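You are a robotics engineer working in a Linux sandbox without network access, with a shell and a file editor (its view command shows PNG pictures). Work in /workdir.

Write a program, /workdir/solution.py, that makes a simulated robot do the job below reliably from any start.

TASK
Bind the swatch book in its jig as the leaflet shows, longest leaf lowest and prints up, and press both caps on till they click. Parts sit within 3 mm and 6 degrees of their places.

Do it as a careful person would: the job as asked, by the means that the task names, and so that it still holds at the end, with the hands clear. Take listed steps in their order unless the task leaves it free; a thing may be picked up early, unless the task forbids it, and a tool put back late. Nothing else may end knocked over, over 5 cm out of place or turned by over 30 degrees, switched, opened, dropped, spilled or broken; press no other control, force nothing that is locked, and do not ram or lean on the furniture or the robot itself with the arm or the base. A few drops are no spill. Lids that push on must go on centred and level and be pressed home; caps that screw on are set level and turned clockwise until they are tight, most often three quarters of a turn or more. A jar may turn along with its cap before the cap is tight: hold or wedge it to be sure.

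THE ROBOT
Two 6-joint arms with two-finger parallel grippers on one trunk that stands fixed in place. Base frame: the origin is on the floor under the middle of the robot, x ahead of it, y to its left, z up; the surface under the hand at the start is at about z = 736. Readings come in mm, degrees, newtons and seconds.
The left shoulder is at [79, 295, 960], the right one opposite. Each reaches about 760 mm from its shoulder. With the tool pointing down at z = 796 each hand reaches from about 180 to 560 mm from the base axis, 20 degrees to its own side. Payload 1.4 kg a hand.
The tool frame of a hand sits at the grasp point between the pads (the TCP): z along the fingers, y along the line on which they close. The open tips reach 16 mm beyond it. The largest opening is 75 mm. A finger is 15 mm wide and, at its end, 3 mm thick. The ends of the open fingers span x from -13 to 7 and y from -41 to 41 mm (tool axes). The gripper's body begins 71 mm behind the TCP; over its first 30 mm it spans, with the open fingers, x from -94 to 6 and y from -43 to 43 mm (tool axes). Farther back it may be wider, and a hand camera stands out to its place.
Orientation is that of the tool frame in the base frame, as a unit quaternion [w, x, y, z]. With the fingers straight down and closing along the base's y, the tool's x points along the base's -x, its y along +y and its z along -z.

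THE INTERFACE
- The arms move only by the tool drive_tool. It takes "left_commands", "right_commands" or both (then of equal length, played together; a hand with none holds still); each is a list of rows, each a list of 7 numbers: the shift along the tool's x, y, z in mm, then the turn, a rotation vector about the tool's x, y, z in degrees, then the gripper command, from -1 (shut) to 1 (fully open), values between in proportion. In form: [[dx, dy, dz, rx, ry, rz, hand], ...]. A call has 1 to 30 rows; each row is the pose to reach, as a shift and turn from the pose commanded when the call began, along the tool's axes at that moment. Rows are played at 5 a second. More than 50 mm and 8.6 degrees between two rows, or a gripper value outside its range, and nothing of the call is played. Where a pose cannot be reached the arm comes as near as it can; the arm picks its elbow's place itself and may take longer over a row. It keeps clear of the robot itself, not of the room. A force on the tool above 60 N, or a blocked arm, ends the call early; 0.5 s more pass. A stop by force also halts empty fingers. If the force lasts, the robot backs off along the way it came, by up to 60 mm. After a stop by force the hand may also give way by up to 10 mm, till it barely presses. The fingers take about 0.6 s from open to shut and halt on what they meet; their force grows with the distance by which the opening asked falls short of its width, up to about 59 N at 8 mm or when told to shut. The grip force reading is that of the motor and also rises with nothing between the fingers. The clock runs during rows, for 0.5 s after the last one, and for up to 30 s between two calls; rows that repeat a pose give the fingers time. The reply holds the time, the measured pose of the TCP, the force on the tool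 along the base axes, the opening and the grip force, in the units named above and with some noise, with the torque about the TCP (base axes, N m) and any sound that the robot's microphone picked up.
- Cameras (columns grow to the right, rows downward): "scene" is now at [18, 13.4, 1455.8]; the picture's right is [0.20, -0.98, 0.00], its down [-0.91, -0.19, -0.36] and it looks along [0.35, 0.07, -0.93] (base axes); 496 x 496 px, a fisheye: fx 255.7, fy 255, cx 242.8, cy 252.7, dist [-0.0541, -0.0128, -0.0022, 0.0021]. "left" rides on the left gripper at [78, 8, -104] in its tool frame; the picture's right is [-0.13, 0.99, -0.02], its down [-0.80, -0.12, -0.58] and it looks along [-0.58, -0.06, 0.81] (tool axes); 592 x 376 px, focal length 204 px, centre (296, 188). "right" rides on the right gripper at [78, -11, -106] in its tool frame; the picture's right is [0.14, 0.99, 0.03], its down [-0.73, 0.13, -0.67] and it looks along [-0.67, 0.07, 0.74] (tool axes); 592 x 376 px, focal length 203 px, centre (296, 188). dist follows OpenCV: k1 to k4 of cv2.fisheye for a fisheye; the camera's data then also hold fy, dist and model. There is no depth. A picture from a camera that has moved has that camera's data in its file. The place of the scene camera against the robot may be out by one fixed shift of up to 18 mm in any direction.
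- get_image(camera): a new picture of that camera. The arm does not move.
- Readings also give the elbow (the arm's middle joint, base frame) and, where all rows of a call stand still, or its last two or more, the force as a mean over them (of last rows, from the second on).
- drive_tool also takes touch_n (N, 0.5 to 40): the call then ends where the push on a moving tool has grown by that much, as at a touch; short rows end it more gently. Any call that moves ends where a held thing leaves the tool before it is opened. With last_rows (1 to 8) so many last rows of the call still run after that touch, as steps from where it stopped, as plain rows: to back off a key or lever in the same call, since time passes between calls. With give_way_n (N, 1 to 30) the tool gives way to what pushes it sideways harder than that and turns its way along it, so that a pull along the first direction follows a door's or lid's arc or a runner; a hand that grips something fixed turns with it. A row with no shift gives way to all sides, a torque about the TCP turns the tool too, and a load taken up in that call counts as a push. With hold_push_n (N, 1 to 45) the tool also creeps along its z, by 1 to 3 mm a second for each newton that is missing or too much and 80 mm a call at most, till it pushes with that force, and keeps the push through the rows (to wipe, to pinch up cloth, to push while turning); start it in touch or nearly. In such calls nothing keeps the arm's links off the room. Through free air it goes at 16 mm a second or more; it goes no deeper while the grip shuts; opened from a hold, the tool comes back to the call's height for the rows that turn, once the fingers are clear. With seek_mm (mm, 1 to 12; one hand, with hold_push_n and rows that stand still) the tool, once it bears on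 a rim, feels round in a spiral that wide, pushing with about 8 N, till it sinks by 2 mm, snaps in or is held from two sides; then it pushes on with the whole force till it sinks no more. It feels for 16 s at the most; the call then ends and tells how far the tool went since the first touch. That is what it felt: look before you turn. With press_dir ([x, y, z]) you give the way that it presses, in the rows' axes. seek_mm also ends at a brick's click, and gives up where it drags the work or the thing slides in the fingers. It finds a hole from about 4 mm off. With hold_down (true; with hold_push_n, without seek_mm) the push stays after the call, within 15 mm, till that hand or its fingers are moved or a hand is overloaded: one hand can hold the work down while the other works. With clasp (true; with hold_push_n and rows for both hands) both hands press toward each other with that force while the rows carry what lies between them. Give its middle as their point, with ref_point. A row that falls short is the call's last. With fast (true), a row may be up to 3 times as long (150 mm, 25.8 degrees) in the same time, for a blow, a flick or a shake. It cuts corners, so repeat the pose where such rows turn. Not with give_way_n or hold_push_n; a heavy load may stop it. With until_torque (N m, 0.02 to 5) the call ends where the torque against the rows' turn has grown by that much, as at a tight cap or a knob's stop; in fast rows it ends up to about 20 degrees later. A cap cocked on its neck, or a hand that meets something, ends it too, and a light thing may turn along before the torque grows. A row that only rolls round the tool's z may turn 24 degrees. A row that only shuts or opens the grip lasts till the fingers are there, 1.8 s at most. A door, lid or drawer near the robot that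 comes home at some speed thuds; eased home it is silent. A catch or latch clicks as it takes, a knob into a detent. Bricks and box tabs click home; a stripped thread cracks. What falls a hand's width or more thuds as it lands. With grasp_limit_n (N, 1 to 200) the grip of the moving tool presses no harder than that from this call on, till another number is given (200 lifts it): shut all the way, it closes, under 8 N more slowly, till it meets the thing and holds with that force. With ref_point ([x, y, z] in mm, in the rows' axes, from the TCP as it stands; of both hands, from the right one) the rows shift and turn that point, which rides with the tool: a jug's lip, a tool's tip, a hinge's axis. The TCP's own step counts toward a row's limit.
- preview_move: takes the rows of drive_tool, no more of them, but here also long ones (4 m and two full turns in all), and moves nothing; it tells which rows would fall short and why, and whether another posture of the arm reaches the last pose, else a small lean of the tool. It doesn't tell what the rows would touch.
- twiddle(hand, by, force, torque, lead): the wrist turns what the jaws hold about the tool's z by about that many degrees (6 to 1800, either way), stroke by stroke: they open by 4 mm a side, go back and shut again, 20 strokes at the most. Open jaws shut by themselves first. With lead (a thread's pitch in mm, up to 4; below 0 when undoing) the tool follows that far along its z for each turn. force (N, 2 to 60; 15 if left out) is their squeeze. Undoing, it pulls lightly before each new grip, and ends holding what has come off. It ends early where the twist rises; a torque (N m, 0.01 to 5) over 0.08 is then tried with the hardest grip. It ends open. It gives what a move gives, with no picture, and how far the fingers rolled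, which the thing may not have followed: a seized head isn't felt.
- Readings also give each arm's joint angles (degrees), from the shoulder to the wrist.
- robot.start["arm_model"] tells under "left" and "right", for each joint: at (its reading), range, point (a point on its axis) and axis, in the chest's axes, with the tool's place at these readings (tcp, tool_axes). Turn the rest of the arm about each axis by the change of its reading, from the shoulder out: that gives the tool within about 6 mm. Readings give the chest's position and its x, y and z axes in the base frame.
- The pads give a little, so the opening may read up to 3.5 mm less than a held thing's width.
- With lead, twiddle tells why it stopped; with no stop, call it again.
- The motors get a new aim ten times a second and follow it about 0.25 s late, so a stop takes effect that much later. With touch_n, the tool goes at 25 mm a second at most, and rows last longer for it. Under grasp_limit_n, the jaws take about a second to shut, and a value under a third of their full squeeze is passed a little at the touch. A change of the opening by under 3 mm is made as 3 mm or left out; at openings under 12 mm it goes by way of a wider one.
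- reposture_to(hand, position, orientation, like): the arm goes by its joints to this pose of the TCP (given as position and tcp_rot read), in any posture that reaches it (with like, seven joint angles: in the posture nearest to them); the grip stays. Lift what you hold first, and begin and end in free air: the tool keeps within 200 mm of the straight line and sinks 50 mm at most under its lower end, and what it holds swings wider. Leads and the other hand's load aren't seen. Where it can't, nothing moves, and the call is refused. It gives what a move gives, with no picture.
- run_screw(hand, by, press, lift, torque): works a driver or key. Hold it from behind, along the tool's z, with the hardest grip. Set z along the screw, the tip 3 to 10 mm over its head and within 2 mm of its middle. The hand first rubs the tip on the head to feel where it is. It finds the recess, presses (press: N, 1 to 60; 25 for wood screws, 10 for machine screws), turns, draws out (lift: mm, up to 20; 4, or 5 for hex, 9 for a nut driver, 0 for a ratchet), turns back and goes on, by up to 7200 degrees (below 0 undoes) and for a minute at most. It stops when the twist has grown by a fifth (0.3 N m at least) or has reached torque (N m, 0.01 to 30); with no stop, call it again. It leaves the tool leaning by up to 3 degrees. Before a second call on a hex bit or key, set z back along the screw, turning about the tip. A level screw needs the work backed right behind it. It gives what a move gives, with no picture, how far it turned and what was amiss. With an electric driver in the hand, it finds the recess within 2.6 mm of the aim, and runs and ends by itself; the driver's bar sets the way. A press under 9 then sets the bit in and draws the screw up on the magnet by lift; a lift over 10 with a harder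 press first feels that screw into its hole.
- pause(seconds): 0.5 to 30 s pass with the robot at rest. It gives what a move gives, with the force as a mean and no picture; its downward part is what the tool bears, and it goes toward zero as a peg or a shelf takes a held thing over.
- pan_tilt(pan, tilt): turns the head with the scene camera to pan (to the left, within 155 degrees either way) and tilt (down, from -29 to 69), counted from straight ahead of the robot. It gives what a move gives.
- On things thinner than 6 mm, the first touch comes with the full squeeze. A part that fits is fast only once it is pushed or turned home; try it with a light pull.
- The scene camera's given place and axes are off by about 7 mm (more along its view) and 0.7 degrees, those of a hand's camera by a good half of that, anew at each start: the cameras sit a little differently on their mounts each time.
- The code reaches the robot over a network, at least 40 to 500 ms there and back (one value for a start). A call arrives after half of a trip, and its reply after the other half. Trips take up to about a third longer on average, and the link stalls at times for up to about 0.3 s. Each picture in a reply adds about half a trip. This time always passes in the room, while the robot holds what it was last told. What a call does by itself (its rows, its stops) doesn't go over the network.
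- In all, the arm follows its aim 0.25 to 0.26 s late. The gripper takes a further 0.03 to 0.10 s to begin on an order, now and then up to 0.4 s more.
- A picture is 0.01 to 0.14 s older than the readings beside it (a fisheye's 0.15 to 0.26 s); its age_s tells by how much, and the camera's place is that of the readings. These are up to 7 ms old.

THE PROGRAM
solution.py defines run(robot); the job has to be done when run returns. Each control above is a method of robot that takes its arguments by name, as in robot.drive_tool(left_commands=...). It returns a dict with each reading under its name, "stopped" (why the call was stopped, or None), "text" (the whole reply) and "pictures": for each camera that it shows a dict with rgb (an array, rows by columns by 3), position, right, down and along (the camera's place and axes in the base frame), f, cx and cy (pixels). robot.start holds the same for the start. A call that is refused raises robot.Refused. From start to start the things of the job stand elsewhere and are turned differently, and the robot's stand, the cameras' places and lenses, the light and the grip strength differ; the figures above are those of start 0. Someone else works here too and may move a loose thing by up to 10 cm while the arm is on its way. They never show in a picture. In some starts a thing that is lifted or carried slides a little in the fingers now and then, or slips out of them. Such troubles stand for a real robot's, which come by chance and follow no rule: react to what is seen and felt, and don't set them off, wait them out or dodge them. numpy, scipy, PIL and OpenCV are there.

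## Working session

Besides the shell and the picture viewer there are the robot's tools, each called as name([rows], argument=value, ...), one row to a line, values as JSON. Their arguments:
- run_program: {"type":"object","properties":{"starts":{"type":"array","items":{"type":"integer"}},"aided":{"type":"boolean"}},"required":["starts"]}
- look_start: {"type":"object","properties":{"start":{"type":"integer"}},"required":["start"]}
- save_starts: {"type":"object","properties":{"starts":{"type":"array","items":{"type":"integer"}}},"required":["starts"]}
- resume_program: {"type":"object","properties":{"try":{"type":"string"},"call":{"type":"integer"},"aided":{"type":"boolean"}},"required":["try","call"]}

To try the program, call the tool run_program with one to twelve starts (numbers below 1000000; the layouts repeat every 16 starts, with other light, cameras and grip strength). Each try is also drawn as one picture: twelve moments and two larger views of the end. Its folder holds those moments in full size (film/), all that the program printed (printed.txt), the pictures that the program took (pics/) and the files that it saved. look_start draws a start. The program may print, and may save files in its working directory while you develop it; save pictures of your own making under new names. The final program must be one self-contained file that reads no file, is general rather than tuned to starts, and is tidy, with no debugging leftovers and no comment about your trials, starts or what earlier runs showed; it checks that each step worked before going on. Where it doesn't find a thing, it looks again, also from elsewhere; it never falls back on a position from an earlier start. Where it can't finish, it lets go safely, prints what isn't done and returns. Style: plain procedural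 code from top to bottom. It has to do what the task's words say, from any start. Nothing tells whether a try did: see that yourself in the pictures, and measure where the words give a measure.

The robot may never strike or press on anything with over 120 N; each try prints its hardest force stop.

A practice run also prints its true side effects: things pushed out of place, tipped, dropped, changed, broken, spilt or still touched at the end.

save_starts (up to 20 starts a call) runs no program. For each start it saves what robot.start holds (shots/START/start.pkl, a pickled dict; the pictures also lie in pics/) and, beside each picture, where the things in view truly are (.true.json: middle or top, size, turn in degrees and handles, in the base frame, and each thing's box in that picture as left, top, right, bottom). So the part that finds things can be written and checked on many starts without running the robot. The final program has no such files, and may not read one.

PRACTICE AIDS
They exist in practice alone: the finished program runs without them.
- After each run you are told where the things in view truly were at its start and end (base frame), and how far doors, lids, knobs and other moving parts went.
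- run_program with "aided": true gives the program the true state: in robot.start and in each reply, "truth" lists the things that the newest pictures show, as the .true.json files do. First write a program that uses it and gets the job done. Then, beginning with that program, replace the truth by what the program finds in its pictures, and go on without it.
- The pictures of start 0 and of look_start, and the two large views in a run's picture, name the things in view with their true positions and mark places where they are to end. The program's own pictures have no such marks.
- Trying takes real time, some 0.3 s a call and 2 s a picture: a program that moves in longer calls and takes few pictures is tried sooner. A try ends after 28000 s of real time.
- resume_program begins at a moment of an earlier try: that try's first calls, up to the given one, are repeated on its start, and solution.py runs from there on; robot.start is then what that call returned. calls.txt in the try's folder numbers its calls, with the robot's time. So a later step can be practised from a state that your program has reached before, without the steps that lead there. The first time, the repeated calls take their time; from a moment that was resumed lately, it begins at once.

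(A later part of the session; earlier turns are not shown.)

View /workdir/pics/m0.png

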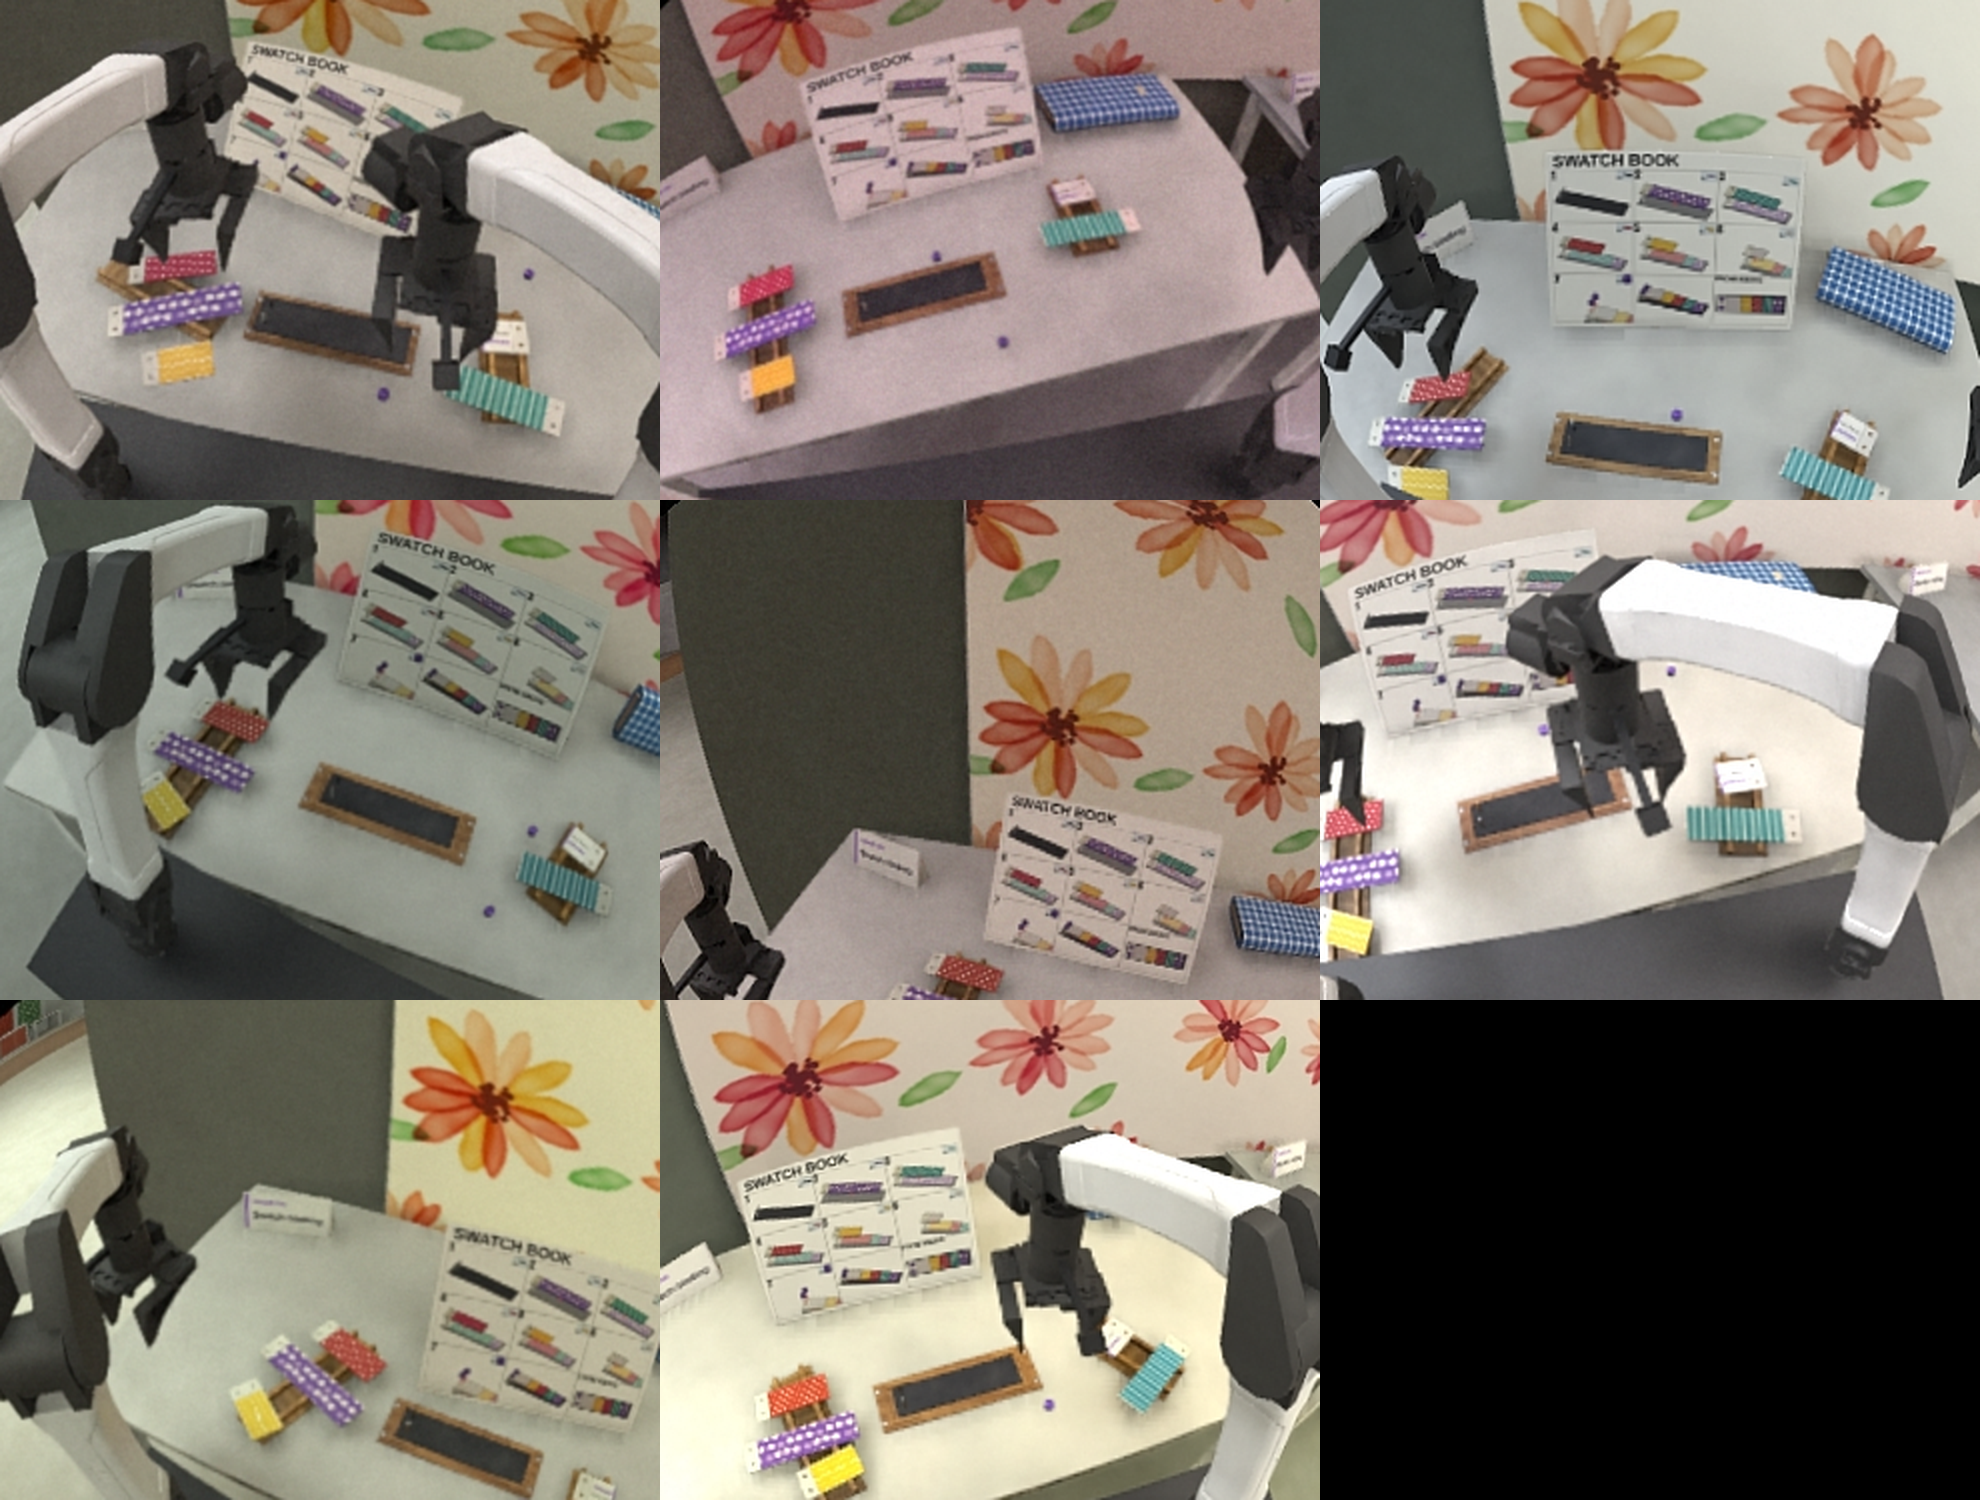

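View /workdir/pics/m1.png

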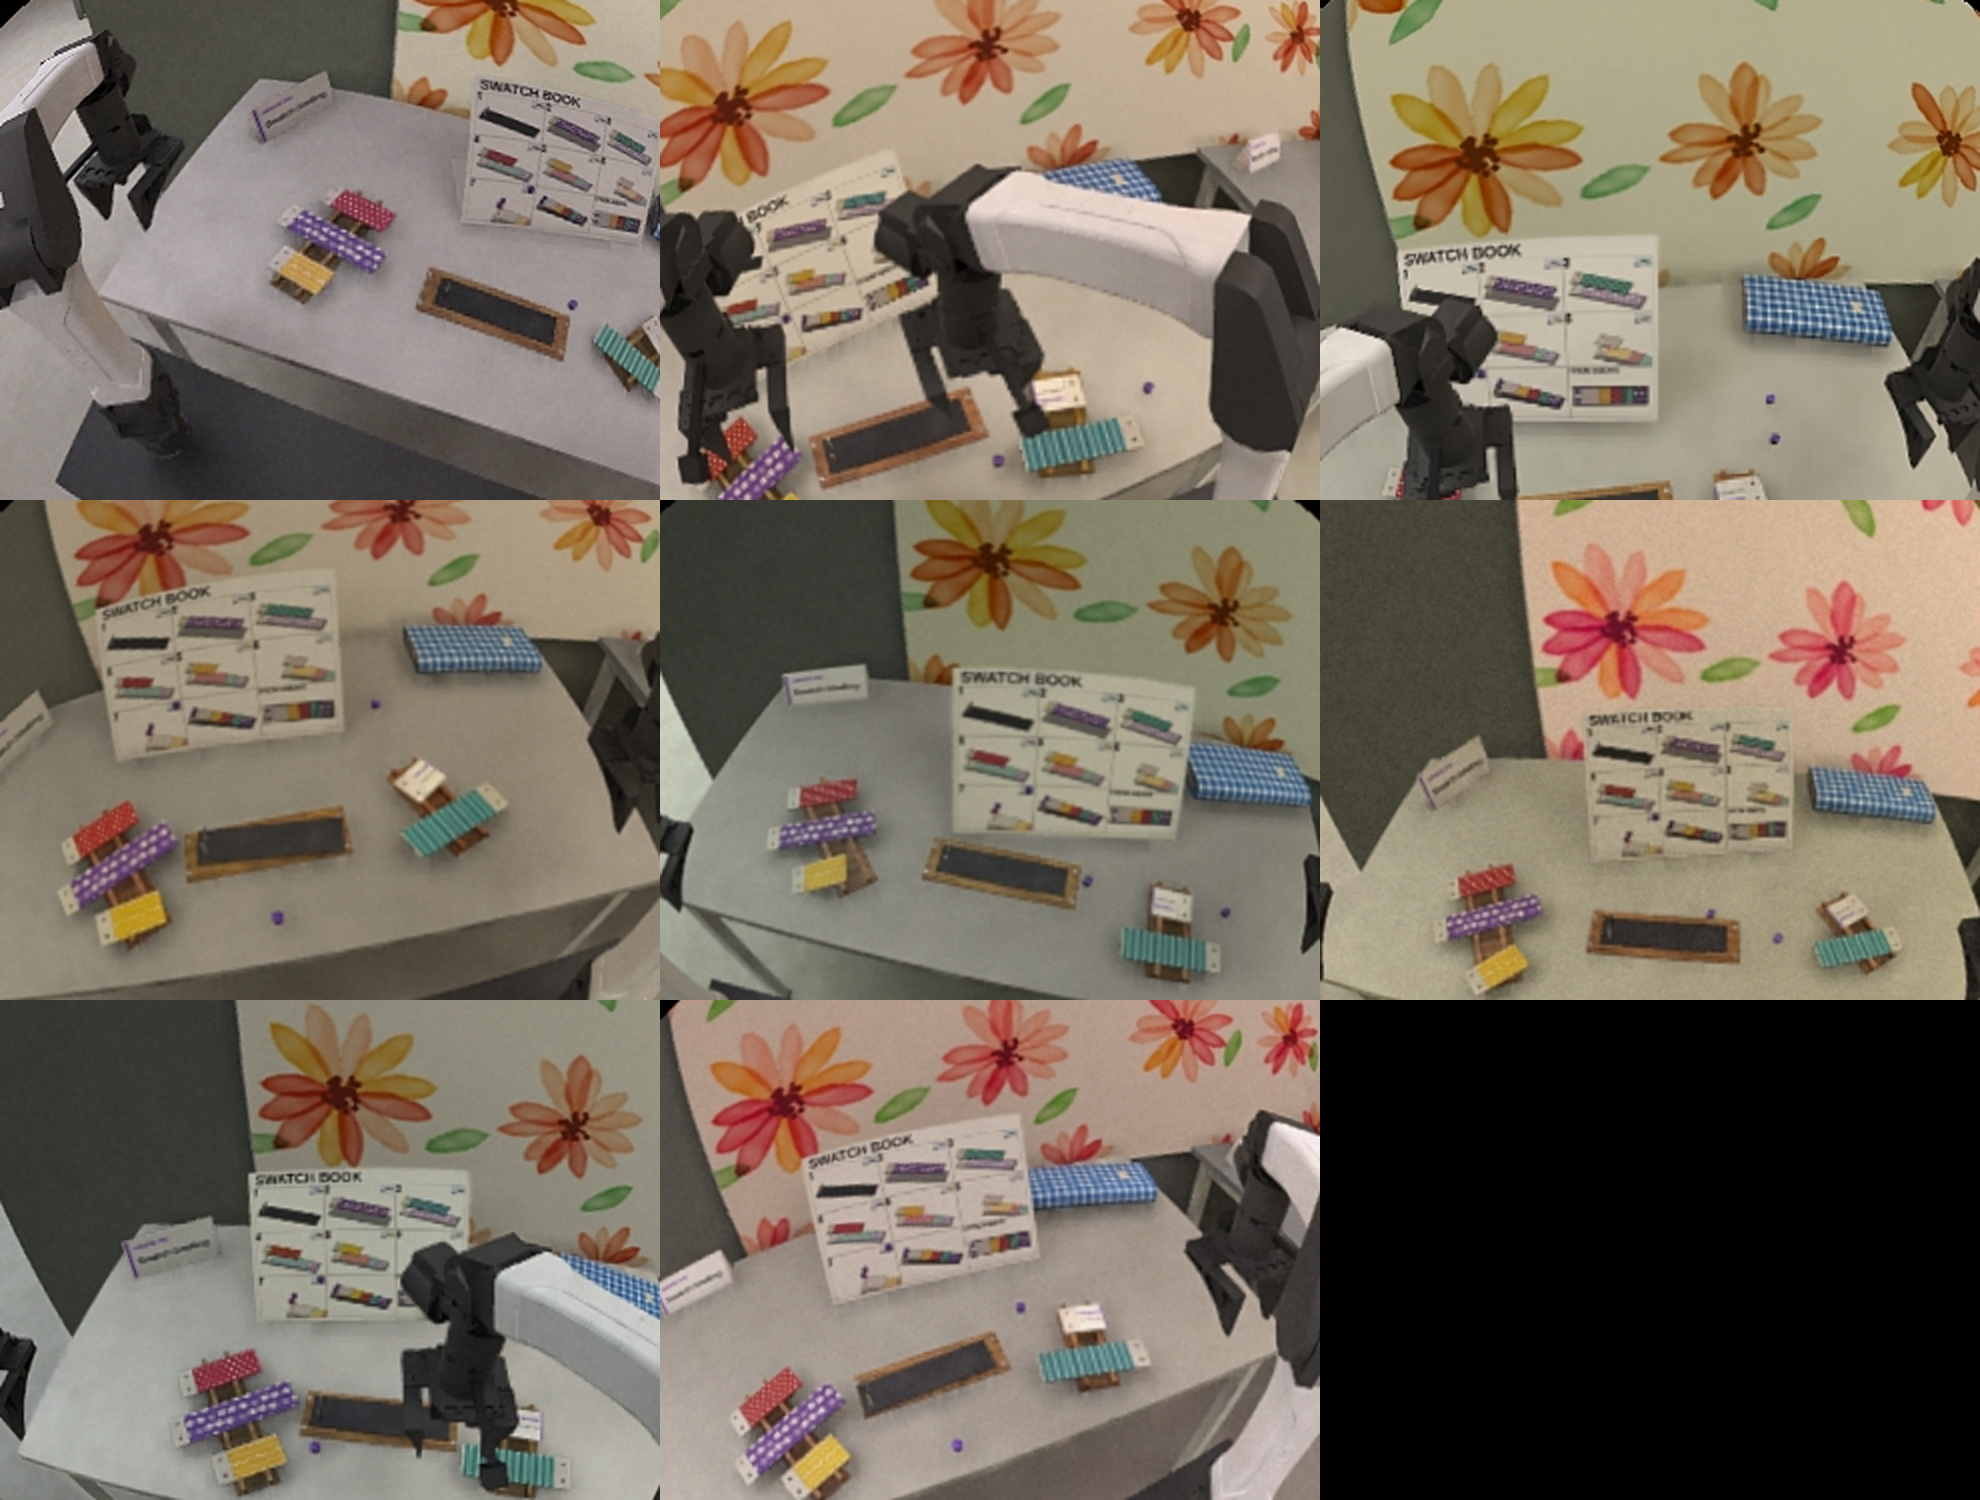

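```bash
cd /workdir; mkdir -p dev; cat > dev/lib0.py <<'E'
import numpy as np, cv2, pickle, time
from scipy.spatial.transform import Rotation as Rot
np.set_printoptions(precision=2, suppress=True, linewidth=160)
def qR(q): return Rot.from_quat([q[1],q[2],q[3],q[0]]).as_matrix()
def rv(v): return Rot.from_rotvec(np.radians(v)).as_matrix()
def vr(R): return np.degrees(Rot.from_matrix(R).as_rotvec())
def down(h):
    h=np.radians(h); x=np.array([np.cos(h),np.sin(h),0]); z=np.array([0,0,-1.])
    return np.column_stack([x,np.cross(z,x),z])
S={}
LOG=[]
def init(robot):
    S['robot']=robot; S['r']=robot.start
    for h in('left','right'):
        S[h]=dict(p=np.array(robot.start[h+'_position']),R=qR(robot.start[h+'_tcp_rot']),g=1.)
def meas(h): return np.array(S['r'][h+'_position']),qR(S['r'][h+'_tcp_rot'])
def move(h,p=None,R=None,g=None,step=40,astep=8,hold=0,**kw):
    a=S[h]
    p=a['p'] if p is None else np.array(p,float); R=a['R'] if R is None else R; g=a['g'] if g is None else g
    d=a['R'].T@(p-a['p']); w=vr(a['R'].T@R)
    n=max(1,int(np.ceil(max(np.linalg.norm(d)/step,np.linalg.norm(w)/astep))))
    rows=[[*map(float,d*k/n),*map(float,w*k/n),float(g)] for k in range(1,n+1)]
    rows+= [rows[-1]]*hold
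    r=S['robot'].drive_tool(**{h+'_commands':rows},**kw)
    S['r']=r; a.update(p=p,R=R,g=g)
    mp,mR=meas(h)
    print('t%.1f'%r['time'],h,'cmd',p,'err',mp-p,'rot',vr(mR@R.T),'F',r[h+'_wrist_force'],'w',r[h+'_grip_width'],r[h+'_finger_force'],r['stopped'],list(r['pictures']))
    return r
def shot(c,tag=''):
    r=S['robot'].get_image(camera=c)
    LOG.append(dict(tag=tag,cam=c,r=r,prev={k:v for k,v in S['r'].items() if k!='pictures'},cmd={h:dict(S[h]) for h in('left','right')}))
    return r
def dump(): pickle.dump(LOG,open('log.pkl','wb'))
E
cat dev/lib0.py > solution.py; cat >> solution.py <<'E'
def run(robot):
    init(robot)
    print([m for m in dir(robot) if not m.startswith('_')])
    r=robot.pan_tilt(pan=0,tilt=60); print(r['text']); print(r.keys(), list(r['pictures']))
    r=shot('scene'); print(r['text'],r.keys())
    r=move('left',[365,170,900],down(97)); print(r['text'])
    shot('left')
    move('left',[365,170,830]); shot('left')
    move('left',[365,170,800]); shot('left')
    move('left',[365,170,900])
    move('left',[280,500,860],down(107)); shot('left')
    move('left',[280,500,810],down(107)); shot('left')
    move('left',[280,500,900],down(107))
    move('right',[330,0,900],down(200)); shot('right')
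    move('right',[320,20,790],down(200)); shot('right')
    move('right',[330,0,900],down(200))
    move('right',[465,-223,850],down(250)); shot('right')
    move('right',[465,-223,810],down(250)); shot('right')
    move('right',[400,-300,950],down(180))
    move('left',[400,200,950],down(180))
    move('left',[520,190,980],down(180)@rv([0,-35,0])); shot('left')
    r=robot.preview_move(left_commands=[[0,0,0,0,0,0,1],[-400,0,0,0,0,0,1]]); print(r)
    dump()
E
```

```text
(no output)
```

run_program(starts=[2], aided=true)

```text
start 2: the program ran to its end; ended at 36 s after 28 calls; force stops 0; side effects: none; picture: runs/003_start2/film.png
truly, at the start (base frame, mm): floral swatch leaf middle [289.0, 464.0, 757.0], turned -73.0 degrees; striped swatch leaf middle [372.0, -198.0, 759.0], turned 75.0 degrees; spotted swatch leaf middle [375.0, 490.0, 754.0], turned -72.0 degrees; zigzag swatch leaf middle [202.0, 438.0, 750.0], turned -75.0 degrees; title cover middle [465.0, -223.0, 759.0], turned 68.0 degrees; post cap middle [443.0, 72.0, 744.0], turned -15.0 degrees; post cap middle [281.0, 13.0, 744.0], turned 123.0 degrees; long leaf rest middle [346.0, 455.0, 746.0], turned -108.0 degrees; short leaf rest middle [417.0, -210.0, 747.0], turned -105.0 degrees; back cover middle [371.0, 123.0, 760.0], turned -83.0 degrees
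truly, at the end (base frame, mm): floral swatch leaf middle [289.0, 464.0, 757.0], turned -73.0 degrees; striped swatch leaf middle [372.0, -198.0, 759.0], turned 75.0 degrees; spotted swatch leaf middle [375.0, 490.0, 754.0], turned -72.0 degrees; zigzag swatch leaf middle [202.0, 438.0, 750.0], turned -75.0 degrees; title cover middle [465.0, -223.0, 759.0], turned 68.0 degrees; post cap middle [443.0, 72.0, 744.0], turned -15.0 degrees; short leaf rest middle [417.0, -210.0, 747.0], turned -105.0 degrees; leaflet middle [718.0, 143.0, 877.0], turned -76.0 degrees; back cover middle [371.0, 123.0, 760.0], turned -83.0 degrees; long leaf rest middle [346.0, 455.0, 746.0], turned -108.0 degrees; checked fabric bolt middle [799.0, -302.0, 760.0], turned -13.0 degrees
 75.0 0.0 None []
t27.4 right cmd [ 465. -223.  810.] err [-4.1  0.6  8.7] rot [-0.01  0.41 -0.94] F [0.8, -0.7, 1.1] w 75.0 0.1 None []
t30.6 right cmd [ 400. -300.  950.] err [  0.6   1.4 -12.8] rot [0.   1.03 2.52] F [-1.5, 0.2, -3.9] w 75.0 0.2 None []
t33.4 left cmd [400. 200. 950.] err [4.1 0.7 1.9] rot [-0.34 -2.18 -3.1 ] F [-7.4, 2.7, -3.2] w 75.0 0.1 None []
t35.3 left cmd [520. 190. 980.] err [-2.1  1.3 -8.6] rot [-0.68  2.73  0.63] F [10.6, -1.7, 3.0] w 75.0 0.0 None []
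{'stopped': None, 'text': "left hand would fall short: row 2 (row 2: the arm can't take that pose from this posture; short by 312.0 mm and 0.0 degrees; no clear posture reaches the last pose from here)", 'left hand would fall short': "row 2 (row 2: the arm can't take that pose from this posture; short by 312.0 mm and 0.0 degrees; no clear posture reaches the last pose from here)", 'truth': [{'name': 'floral swatch leaf', 'centre': [289.0, 464.0, 757.0], 'size': [217.0, 55.0, 4.0], 'yaw': -73.0, 'tilt': 0, 'foot_top_z': [755.0, 759.0]}, {'name': 'striped swatch leaf', 'centre': [372.0, -198.0, 759.0], 'size': [182.0, 55.0, 4.0], 'yaw': 75.0, 'tilt': 0, 'foot_top_z': [757.0, 761.0]}, {'name': 'spotted swatch leaf', 'centre': [375.0, 490.0, 754.0], 'size': [147.0, 55.0, 4.0], 'yaw': -72.0, 'tilt': 12, 'foot_top_z': [737.0, 772.0]}, {'name': 'zigzag swatch leaf', 'centre': [202.0, 438.0, 750.0], 'size': [111.0, 55.0, 4.0], 'yaw': -75.0, 'tilt': 25, 'foot_top_z': [737.0, 764.0]}, {'name': 'title cover', 'centre': [465.0, -223.0, 759.0], 'size': [76.0, 55.0, 4.0], 'yaw': 68.0, 'tilt': 0, 'foot_top_z': [757.0, 761.0]}, {'name': 'post cap', 'centre': [281.0, 13.0, 744.0], 'size': [16.0, 16.0, 14.0], 'yaw': 123.0, 'tilt': 0, 'foot_top_z': [737.0, 751.0]}, {'name': 'short leaf rest', 'centre': [417.0, -210.0, 747.0], 'size': [83.0, 183.0, 20.0], 'yaw': -105.0, 'tilt': 0, 'foot_top_z': [737.0, 757.0]}, {'name': 'leaflet', 'centre': [718.0, 143.0, 877.0], 'size': [444.0, 203.0, 280.0], 'yaw': -76.0, 'tilt': 0, 'foot_top_z': [737.0, 1017.0]}, {'name': 'back cover', 'centre': [371.0, 123.0, 760.0], 'size': [227.0, 61.0, 34.0], 'yaw': -83.0, 'tilt': 0, 'foot_top_z': [743.0, 777.0]}, {'name': 'long leaf rest', 'centre': [346.0, 455.0, 746.0], 'size': [76.0, 270.0, 19.0], 'yaw': -108.0,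 'tilt': 0, 'foot_top_z': [737.0, 755.0]}, {'name': 'checked fabric bolt', 'centre': [799.0, -302.0, 760.0], 'size': [155.0, 299.0, 47.0], 'yaw': -13.0, 'tilt': 180, 'foot_top_z': [737.0, 783.0]}], 'pictures': {}}
```

```bash
cd /workdir/runs/003_start2; ls . pics; cut -c1-330 printed.txt | head -90; cat calls.txt | cut -c1-150 | head -8
```

```text
.:
calls.txt
film
film.png
log.pkl
pics
printed.txt
solution.py

pics:
000_left.json
000_left.png
000_right.json
000_right.png
000_scene.json
000_scene.png
002_scene.json
002_scene.png
004_left.json
004_left.png
006_left.json
006_left.png
009_left.json
009_left.png
013_left.json
013_left.png
015_left.json
015_left.png
019_right.json
019_right.png
021_right.json
021_right.png
025_right.json
025_right.png
027_right.json
027_right.png
032_left.json
032_left.png
['Refused', 'start']
time: 1.4
left_position: [297.6, 387.3, 974.7]
left_tcp_rot: [-0.001, 0.012, 1.0, 0.009]
left_wrist_force: [1.0, -0.3, 0.5]
left_torque: [0.01, -0.04, 0.0]
left_grip_width: 75.0
left_finger_force: 0.1
left_joint angles: [-16.5, 4.6, 0.0, 101.0, 74.1, 91.0, -17.9]
left_elbow: [100.0, 312.1, 1223.1]
right_position: [313.4, -357.2, 951.1]
right_tcp_rot: [-0.01, 0.006, 1.0, 0.0]
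right_wrist_force: [-0.6, 0.2, 0.4]
right_torque: [-0.01, 0.01, -0.02]
right_grip_width: 75.0
right_finger_force: 0.0
right_joint angles: [-10.9, 8.1, 0.0, 102.7, 70.3, 90.2, -10.2]
right_elbow: [116.1, -311.1, 1221.1]
chest position: [-0.0, 0.0, 960.1]
chest axes: [[1.0, 0.0, 0.0], [0.0, 1.0, 0.0], [0.0, 0.0, 1.0]]
head pan, tilt: [0.0, 59.9]
dict_keys(['stopped', 'text', 'time', 'left_position', 'left_tcp_rot', 'left_wrist_force', 'left_torque', 'left_grip_width', 'left_finger_force', 'left_joint angles', 'left_elbow', 'right_position', 'right_tcp_rot', 'right_wrist_force', 'right_torque', 'right_grip_width', 'right_finger_force', 'right_joint angles', 'right_elbow'
taken dict_keys(['stopped', 'text', 'taken', 'truth', 'pictures'])
t4.9 left cmd [365. 170. 900.] err [-8.   7.1  2.4] rot [0.78 0.53 2.41] F [-6.7, 4.7, -1.5] w 75.0 0.0 None []
time: 4.9
left_position: [357.0, 177.1, 902.4]
left_tcp_rot: [-0.008, 0.647, 0.763, 0.002]
left_wrist_force: [-6.7, 4.7, -1.5]
left_torque: [0.11, 0.04, 0.06]
left_grip_width: 75.0
left_finger_force: 0.0
left_joint angles: [28.9, 19.3, 0.0, 99.9, 61.7, 90.4, -51.7]
left_elbow: [153.8, 247.9, 1208.9]
right_position: [313.4, -357.3, 951.1]
right_tcp_rot: [-0.01, 0.006, 1.0, 0.0]
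right_wrist_force: [-0.7, 0.0, 0.7]
right_torque: [0.0, -0.01, 0.0]
right_grip_width: 75.0
right_finger_force: 0.1
right_joint angles: [-10.9, 8.1, 0.0, 102.7, 70.3, 90.2, -10.2]
right_elbow: [116.1, -311.1, 1221.1]
left joints allow a turn about the tool's z of: [60.0, -180.0]
chest position: [-0.0, 0.0, 960.1]
chest axes: [[1.0, 0.0, 0.0], [0.0, 1.0, 0.0], [0.0, 0.0, 1.0]]
head pan, tilt: [0.0, 59.9]
t6.7 left cmd [365. 170. 830.] err [-4.8  5.3  7.6] rot [0.92 0.87 1.44] F [1.0, 0.5, 2.6] w 75.0 0.0 None []
t8.2 left cmd [365. 170. 800.] err [0.2 2.6 8.2] rot [0.48 0.19 1.19] F [0.3, 0.0, 0.6] w 75.0 0.1 None []
t10.2 left cmd [365. 170. 900.] err [ 4.9  0.8 -7.6] rot [-0.18 -1.07  0.87] F [-0.3, -0.1, -2.7] w 75.0 0.1 None []
t12.9 left cmd [280. 500. 860.] err [-10.8  -5.3  -1.1] rot [0.13 1.33 2.12] F [-3.9, -2.3, 0.1] w 75.0 0.1 None []
t14.7 left cmd [280. 500. 810.] err [-3.1  0.3  6.9] rot [0.59 0.42 0.57] F [0.5, -1.2, 1.7] w 75.0 0.0 None []
t16.6 left cmd [280. 500. 900.] err [ 4.1  4.3 -6.1] rot [ 1.24 -0.63  0.57] F [0.5, -0.6, -3.3] w 75.0 0.1 None []
t19.5 right cmd [330.   0. 900.] err [0.  2.3 2.8] rot [ 1.53 -0.78  0.87] F [-6.4, -6.3, -3.0] w 75.0 0.0 None []
t21.6 right cmd [320.  20. 790.] err [ 1.1 -0.5  6.5] rot [0.7  0.01 0.17] F [1.0, -0.1, 2.3] w 75.0 0.2 None []
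t23.6 right cmd [330.   0. 900.] err [  1.8   5.9 -10. ] rot [ 0.98 -0.29 -0.66] F [-2.1, 0.4, -1.2] w 75.0 0.2 None []
t25.9 right cmd [ 465. -223.  850.] err [-1.9  2.6  6.8] rot [ 0.3  -0.63 -3.41] F [2.4, 0.3, 2.1] w 75.0 0.0 None []
t27.4 right cmd [ 465. -223.  810.] err [-4.1  0.6  8.7] rot [-0.01  0.41 -0.94] F [0.8, -0.7, 1.1] w 75.0 0.1 None []
t30.6 right cmd [ 400. -300.  950.] err [  0.6   1.4 -12.8] rot [0.   1.03 2.52] F [-1.5, 0.2, -3.9] w 75.0 0.2 None []
t33.4 left cmd [400. 200. 950.] err [4.1 0.7 1.9] rot [-0.34 -2.18 -3.1 ] F [-7.4, 2.7, -3.2] w 75.0 0.1 None []
t35.3 left cmd [520. 190. 980.] err [-2.1  1.3 -8.6] rot [-0.68  2.73  0.63] F [10.6, -1.7, 3.0] w 75.0 0.0 None []
{'stopped': None, 'text': "left hand would fall short: row 2 (row 2: the arm can't take that pose from this posture; short by 312.0 mm and 0.0 degrees; no clear posture reaches the last pose from here)", 'left hand would fall short': "row 2 (row 2: the arm can't take that pose from this posture; short by 312.0 mm and 0.0 degrees
1 1.4 s pan_tilt
2 1.7 s get_image
3 4.9 s drive_tool
4 5.2 s get_image
5 6.7 s drive_tool
6 7.0 s get_image
7 8.2 s drive_tool
8 8.6 s get_image
```

```bash
cd /workdir; cat > mont.py <<'E'
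import sys,glob
from PIL import Image, ImageDraw
# mont.py out cols scale [crop=l,t,r,b] files...
out,cols,sc=sys.argv[1],int(sys.argv[2]),float(sys.argv[3]); fs=sys.argv[4:]
crop=None
if fs[0].startswith('crop='): crop=tuple(map(int,fs.pop(0)[5:].split(',')))
ims=[]
for f in fs:
    im=Image.open(f).convert('RGB')
    if crop: im=im.crop(crop)
    im=im.resize((int(im.width*sc),int(im.height*sc)),Image.BICUBIC)
    ImageDraw.Draw(im).text((3,3),f[-34:],fill=(255,255,0)); ims.append(im)
w=max(i.width for i in ims);h=max(i.height for i in ims)
W=Image.new('RGB',(w*cols,h*((len(ims)+cols-1)//cols)))
for i,im in enumerate(ims): W.paste(im,(w*(i%cols),h*(i//cols)))
W.save(out)
E
P=runs/003_start2/pics; python3 mont.py pics/a.png 2 1.5 $(ls $P/*left.png | tail -6); python3 mont.py pics/b.png 2 1.5 $(ls $P/*right.png | tail -4)
```

```text
(no output)
```

View /workdir/pics/a.png

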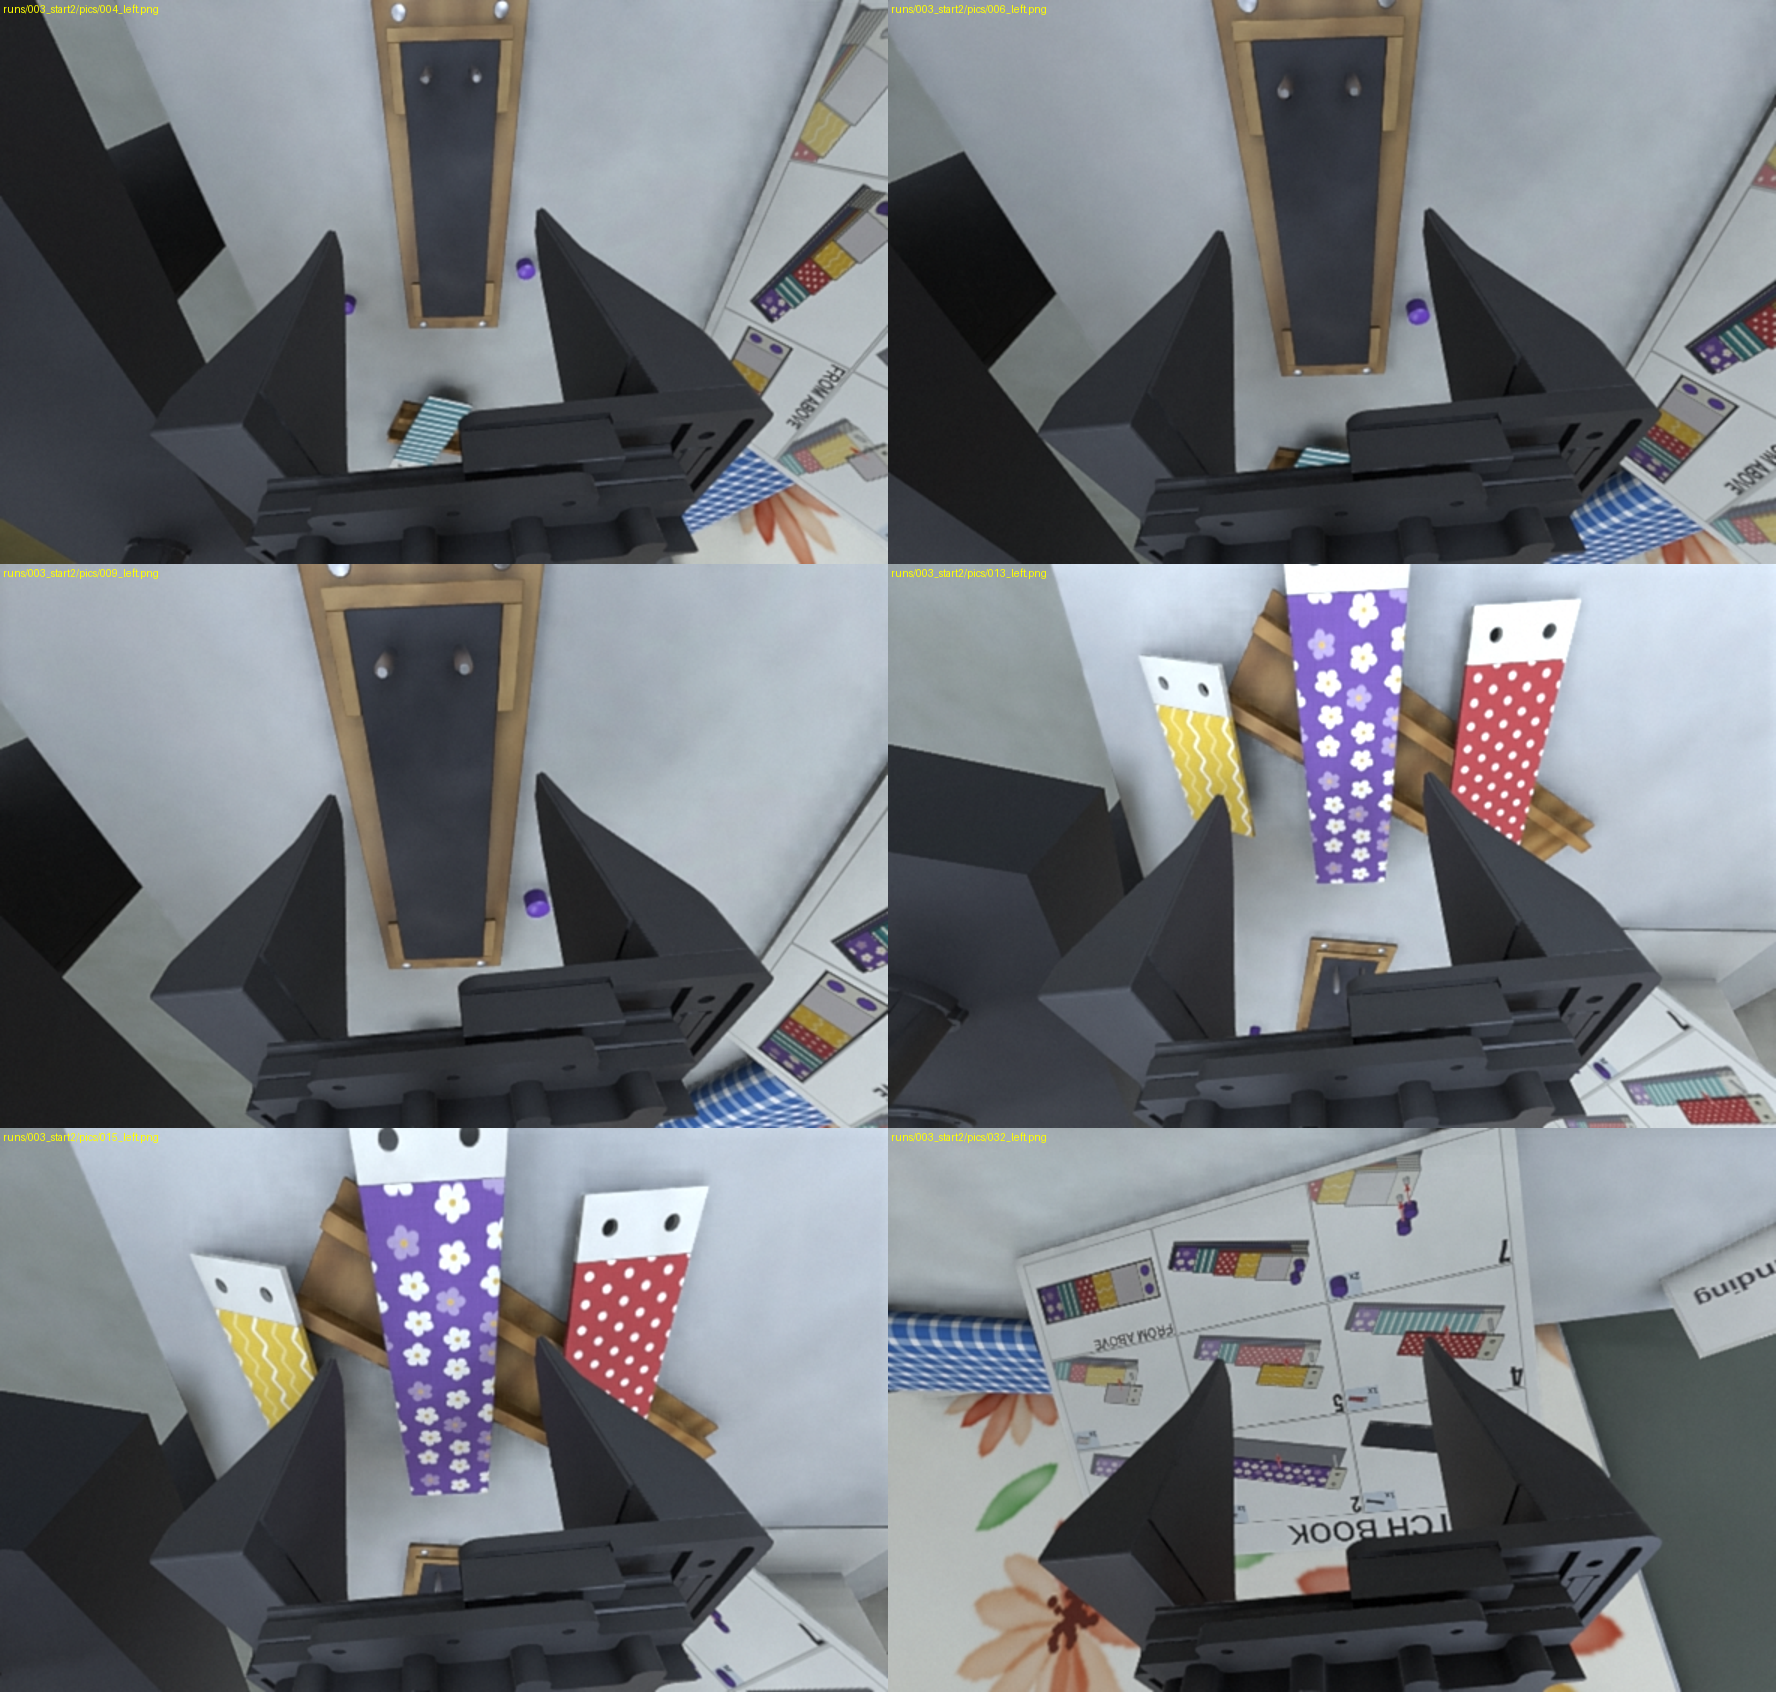

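View /workdir/pics/b.png

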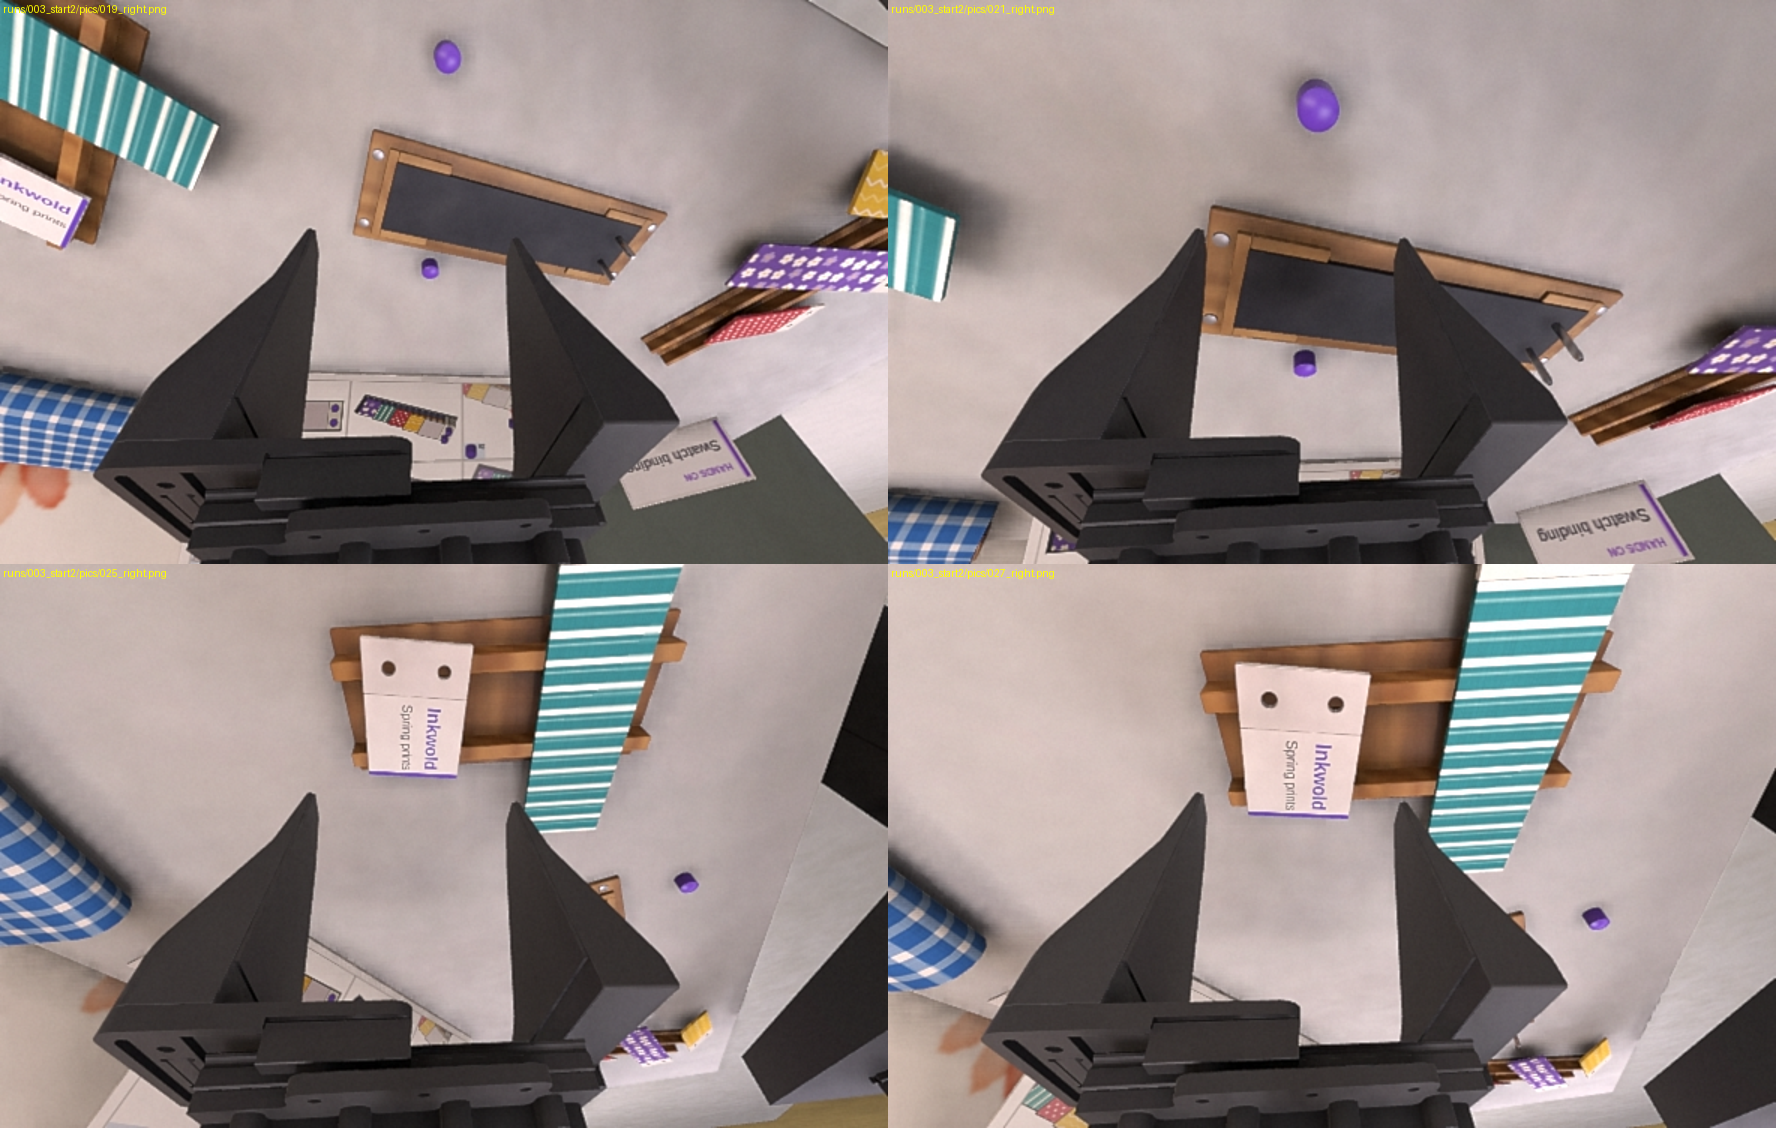

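```bash
cd /workdir; python3 -c "
from PIL import Image
P='runs/003_start2/pics/'
L=[('009_left',(220,30,340,110)),('021_right',(390,195,510,275)),('027_right',(220,55,340,135)),('021_right',(230,35,350,115)),('009_left',(300,190,420,270)),('032_left',(280,5,400,85))]
W=Image.new('RGB',(1800,800))
for i,(f,b) in enumerate(L):
    W.paste(Image.open(P+f+'.png').crop(b).resize((600,400),Image.BICUBIC),(600*(i%3),400*(i//3)))
W.save('pics/a.png')
"; ls runs/003_start2/film; python3 -c "
from PIL import Image;import glob
for f in glob.glob('/workdir/runs/003_start2/film/*')[:3]+['/workdir/runs/003_start2/film.png']: print(f,Image.open(f).size)"
```

```text
00_0s.png
01_2s.png
02_2s.png
03_7s.png
04_13s.png
05_13s.png
06_19s.png
07_19s.png
08_26s.png
09_33s.png
10_33s.png
11_36s.png
/workdir/runs/003_start2/film/07_19s.png (640, 400)
/workdir/runs/003_start2/film/10_33s.png (640, 400)
/workdir/runs/003_start2/film/11_36s.png (640, 400)
/workdir/runs/003_start2/film.png (1280, 1000)
```

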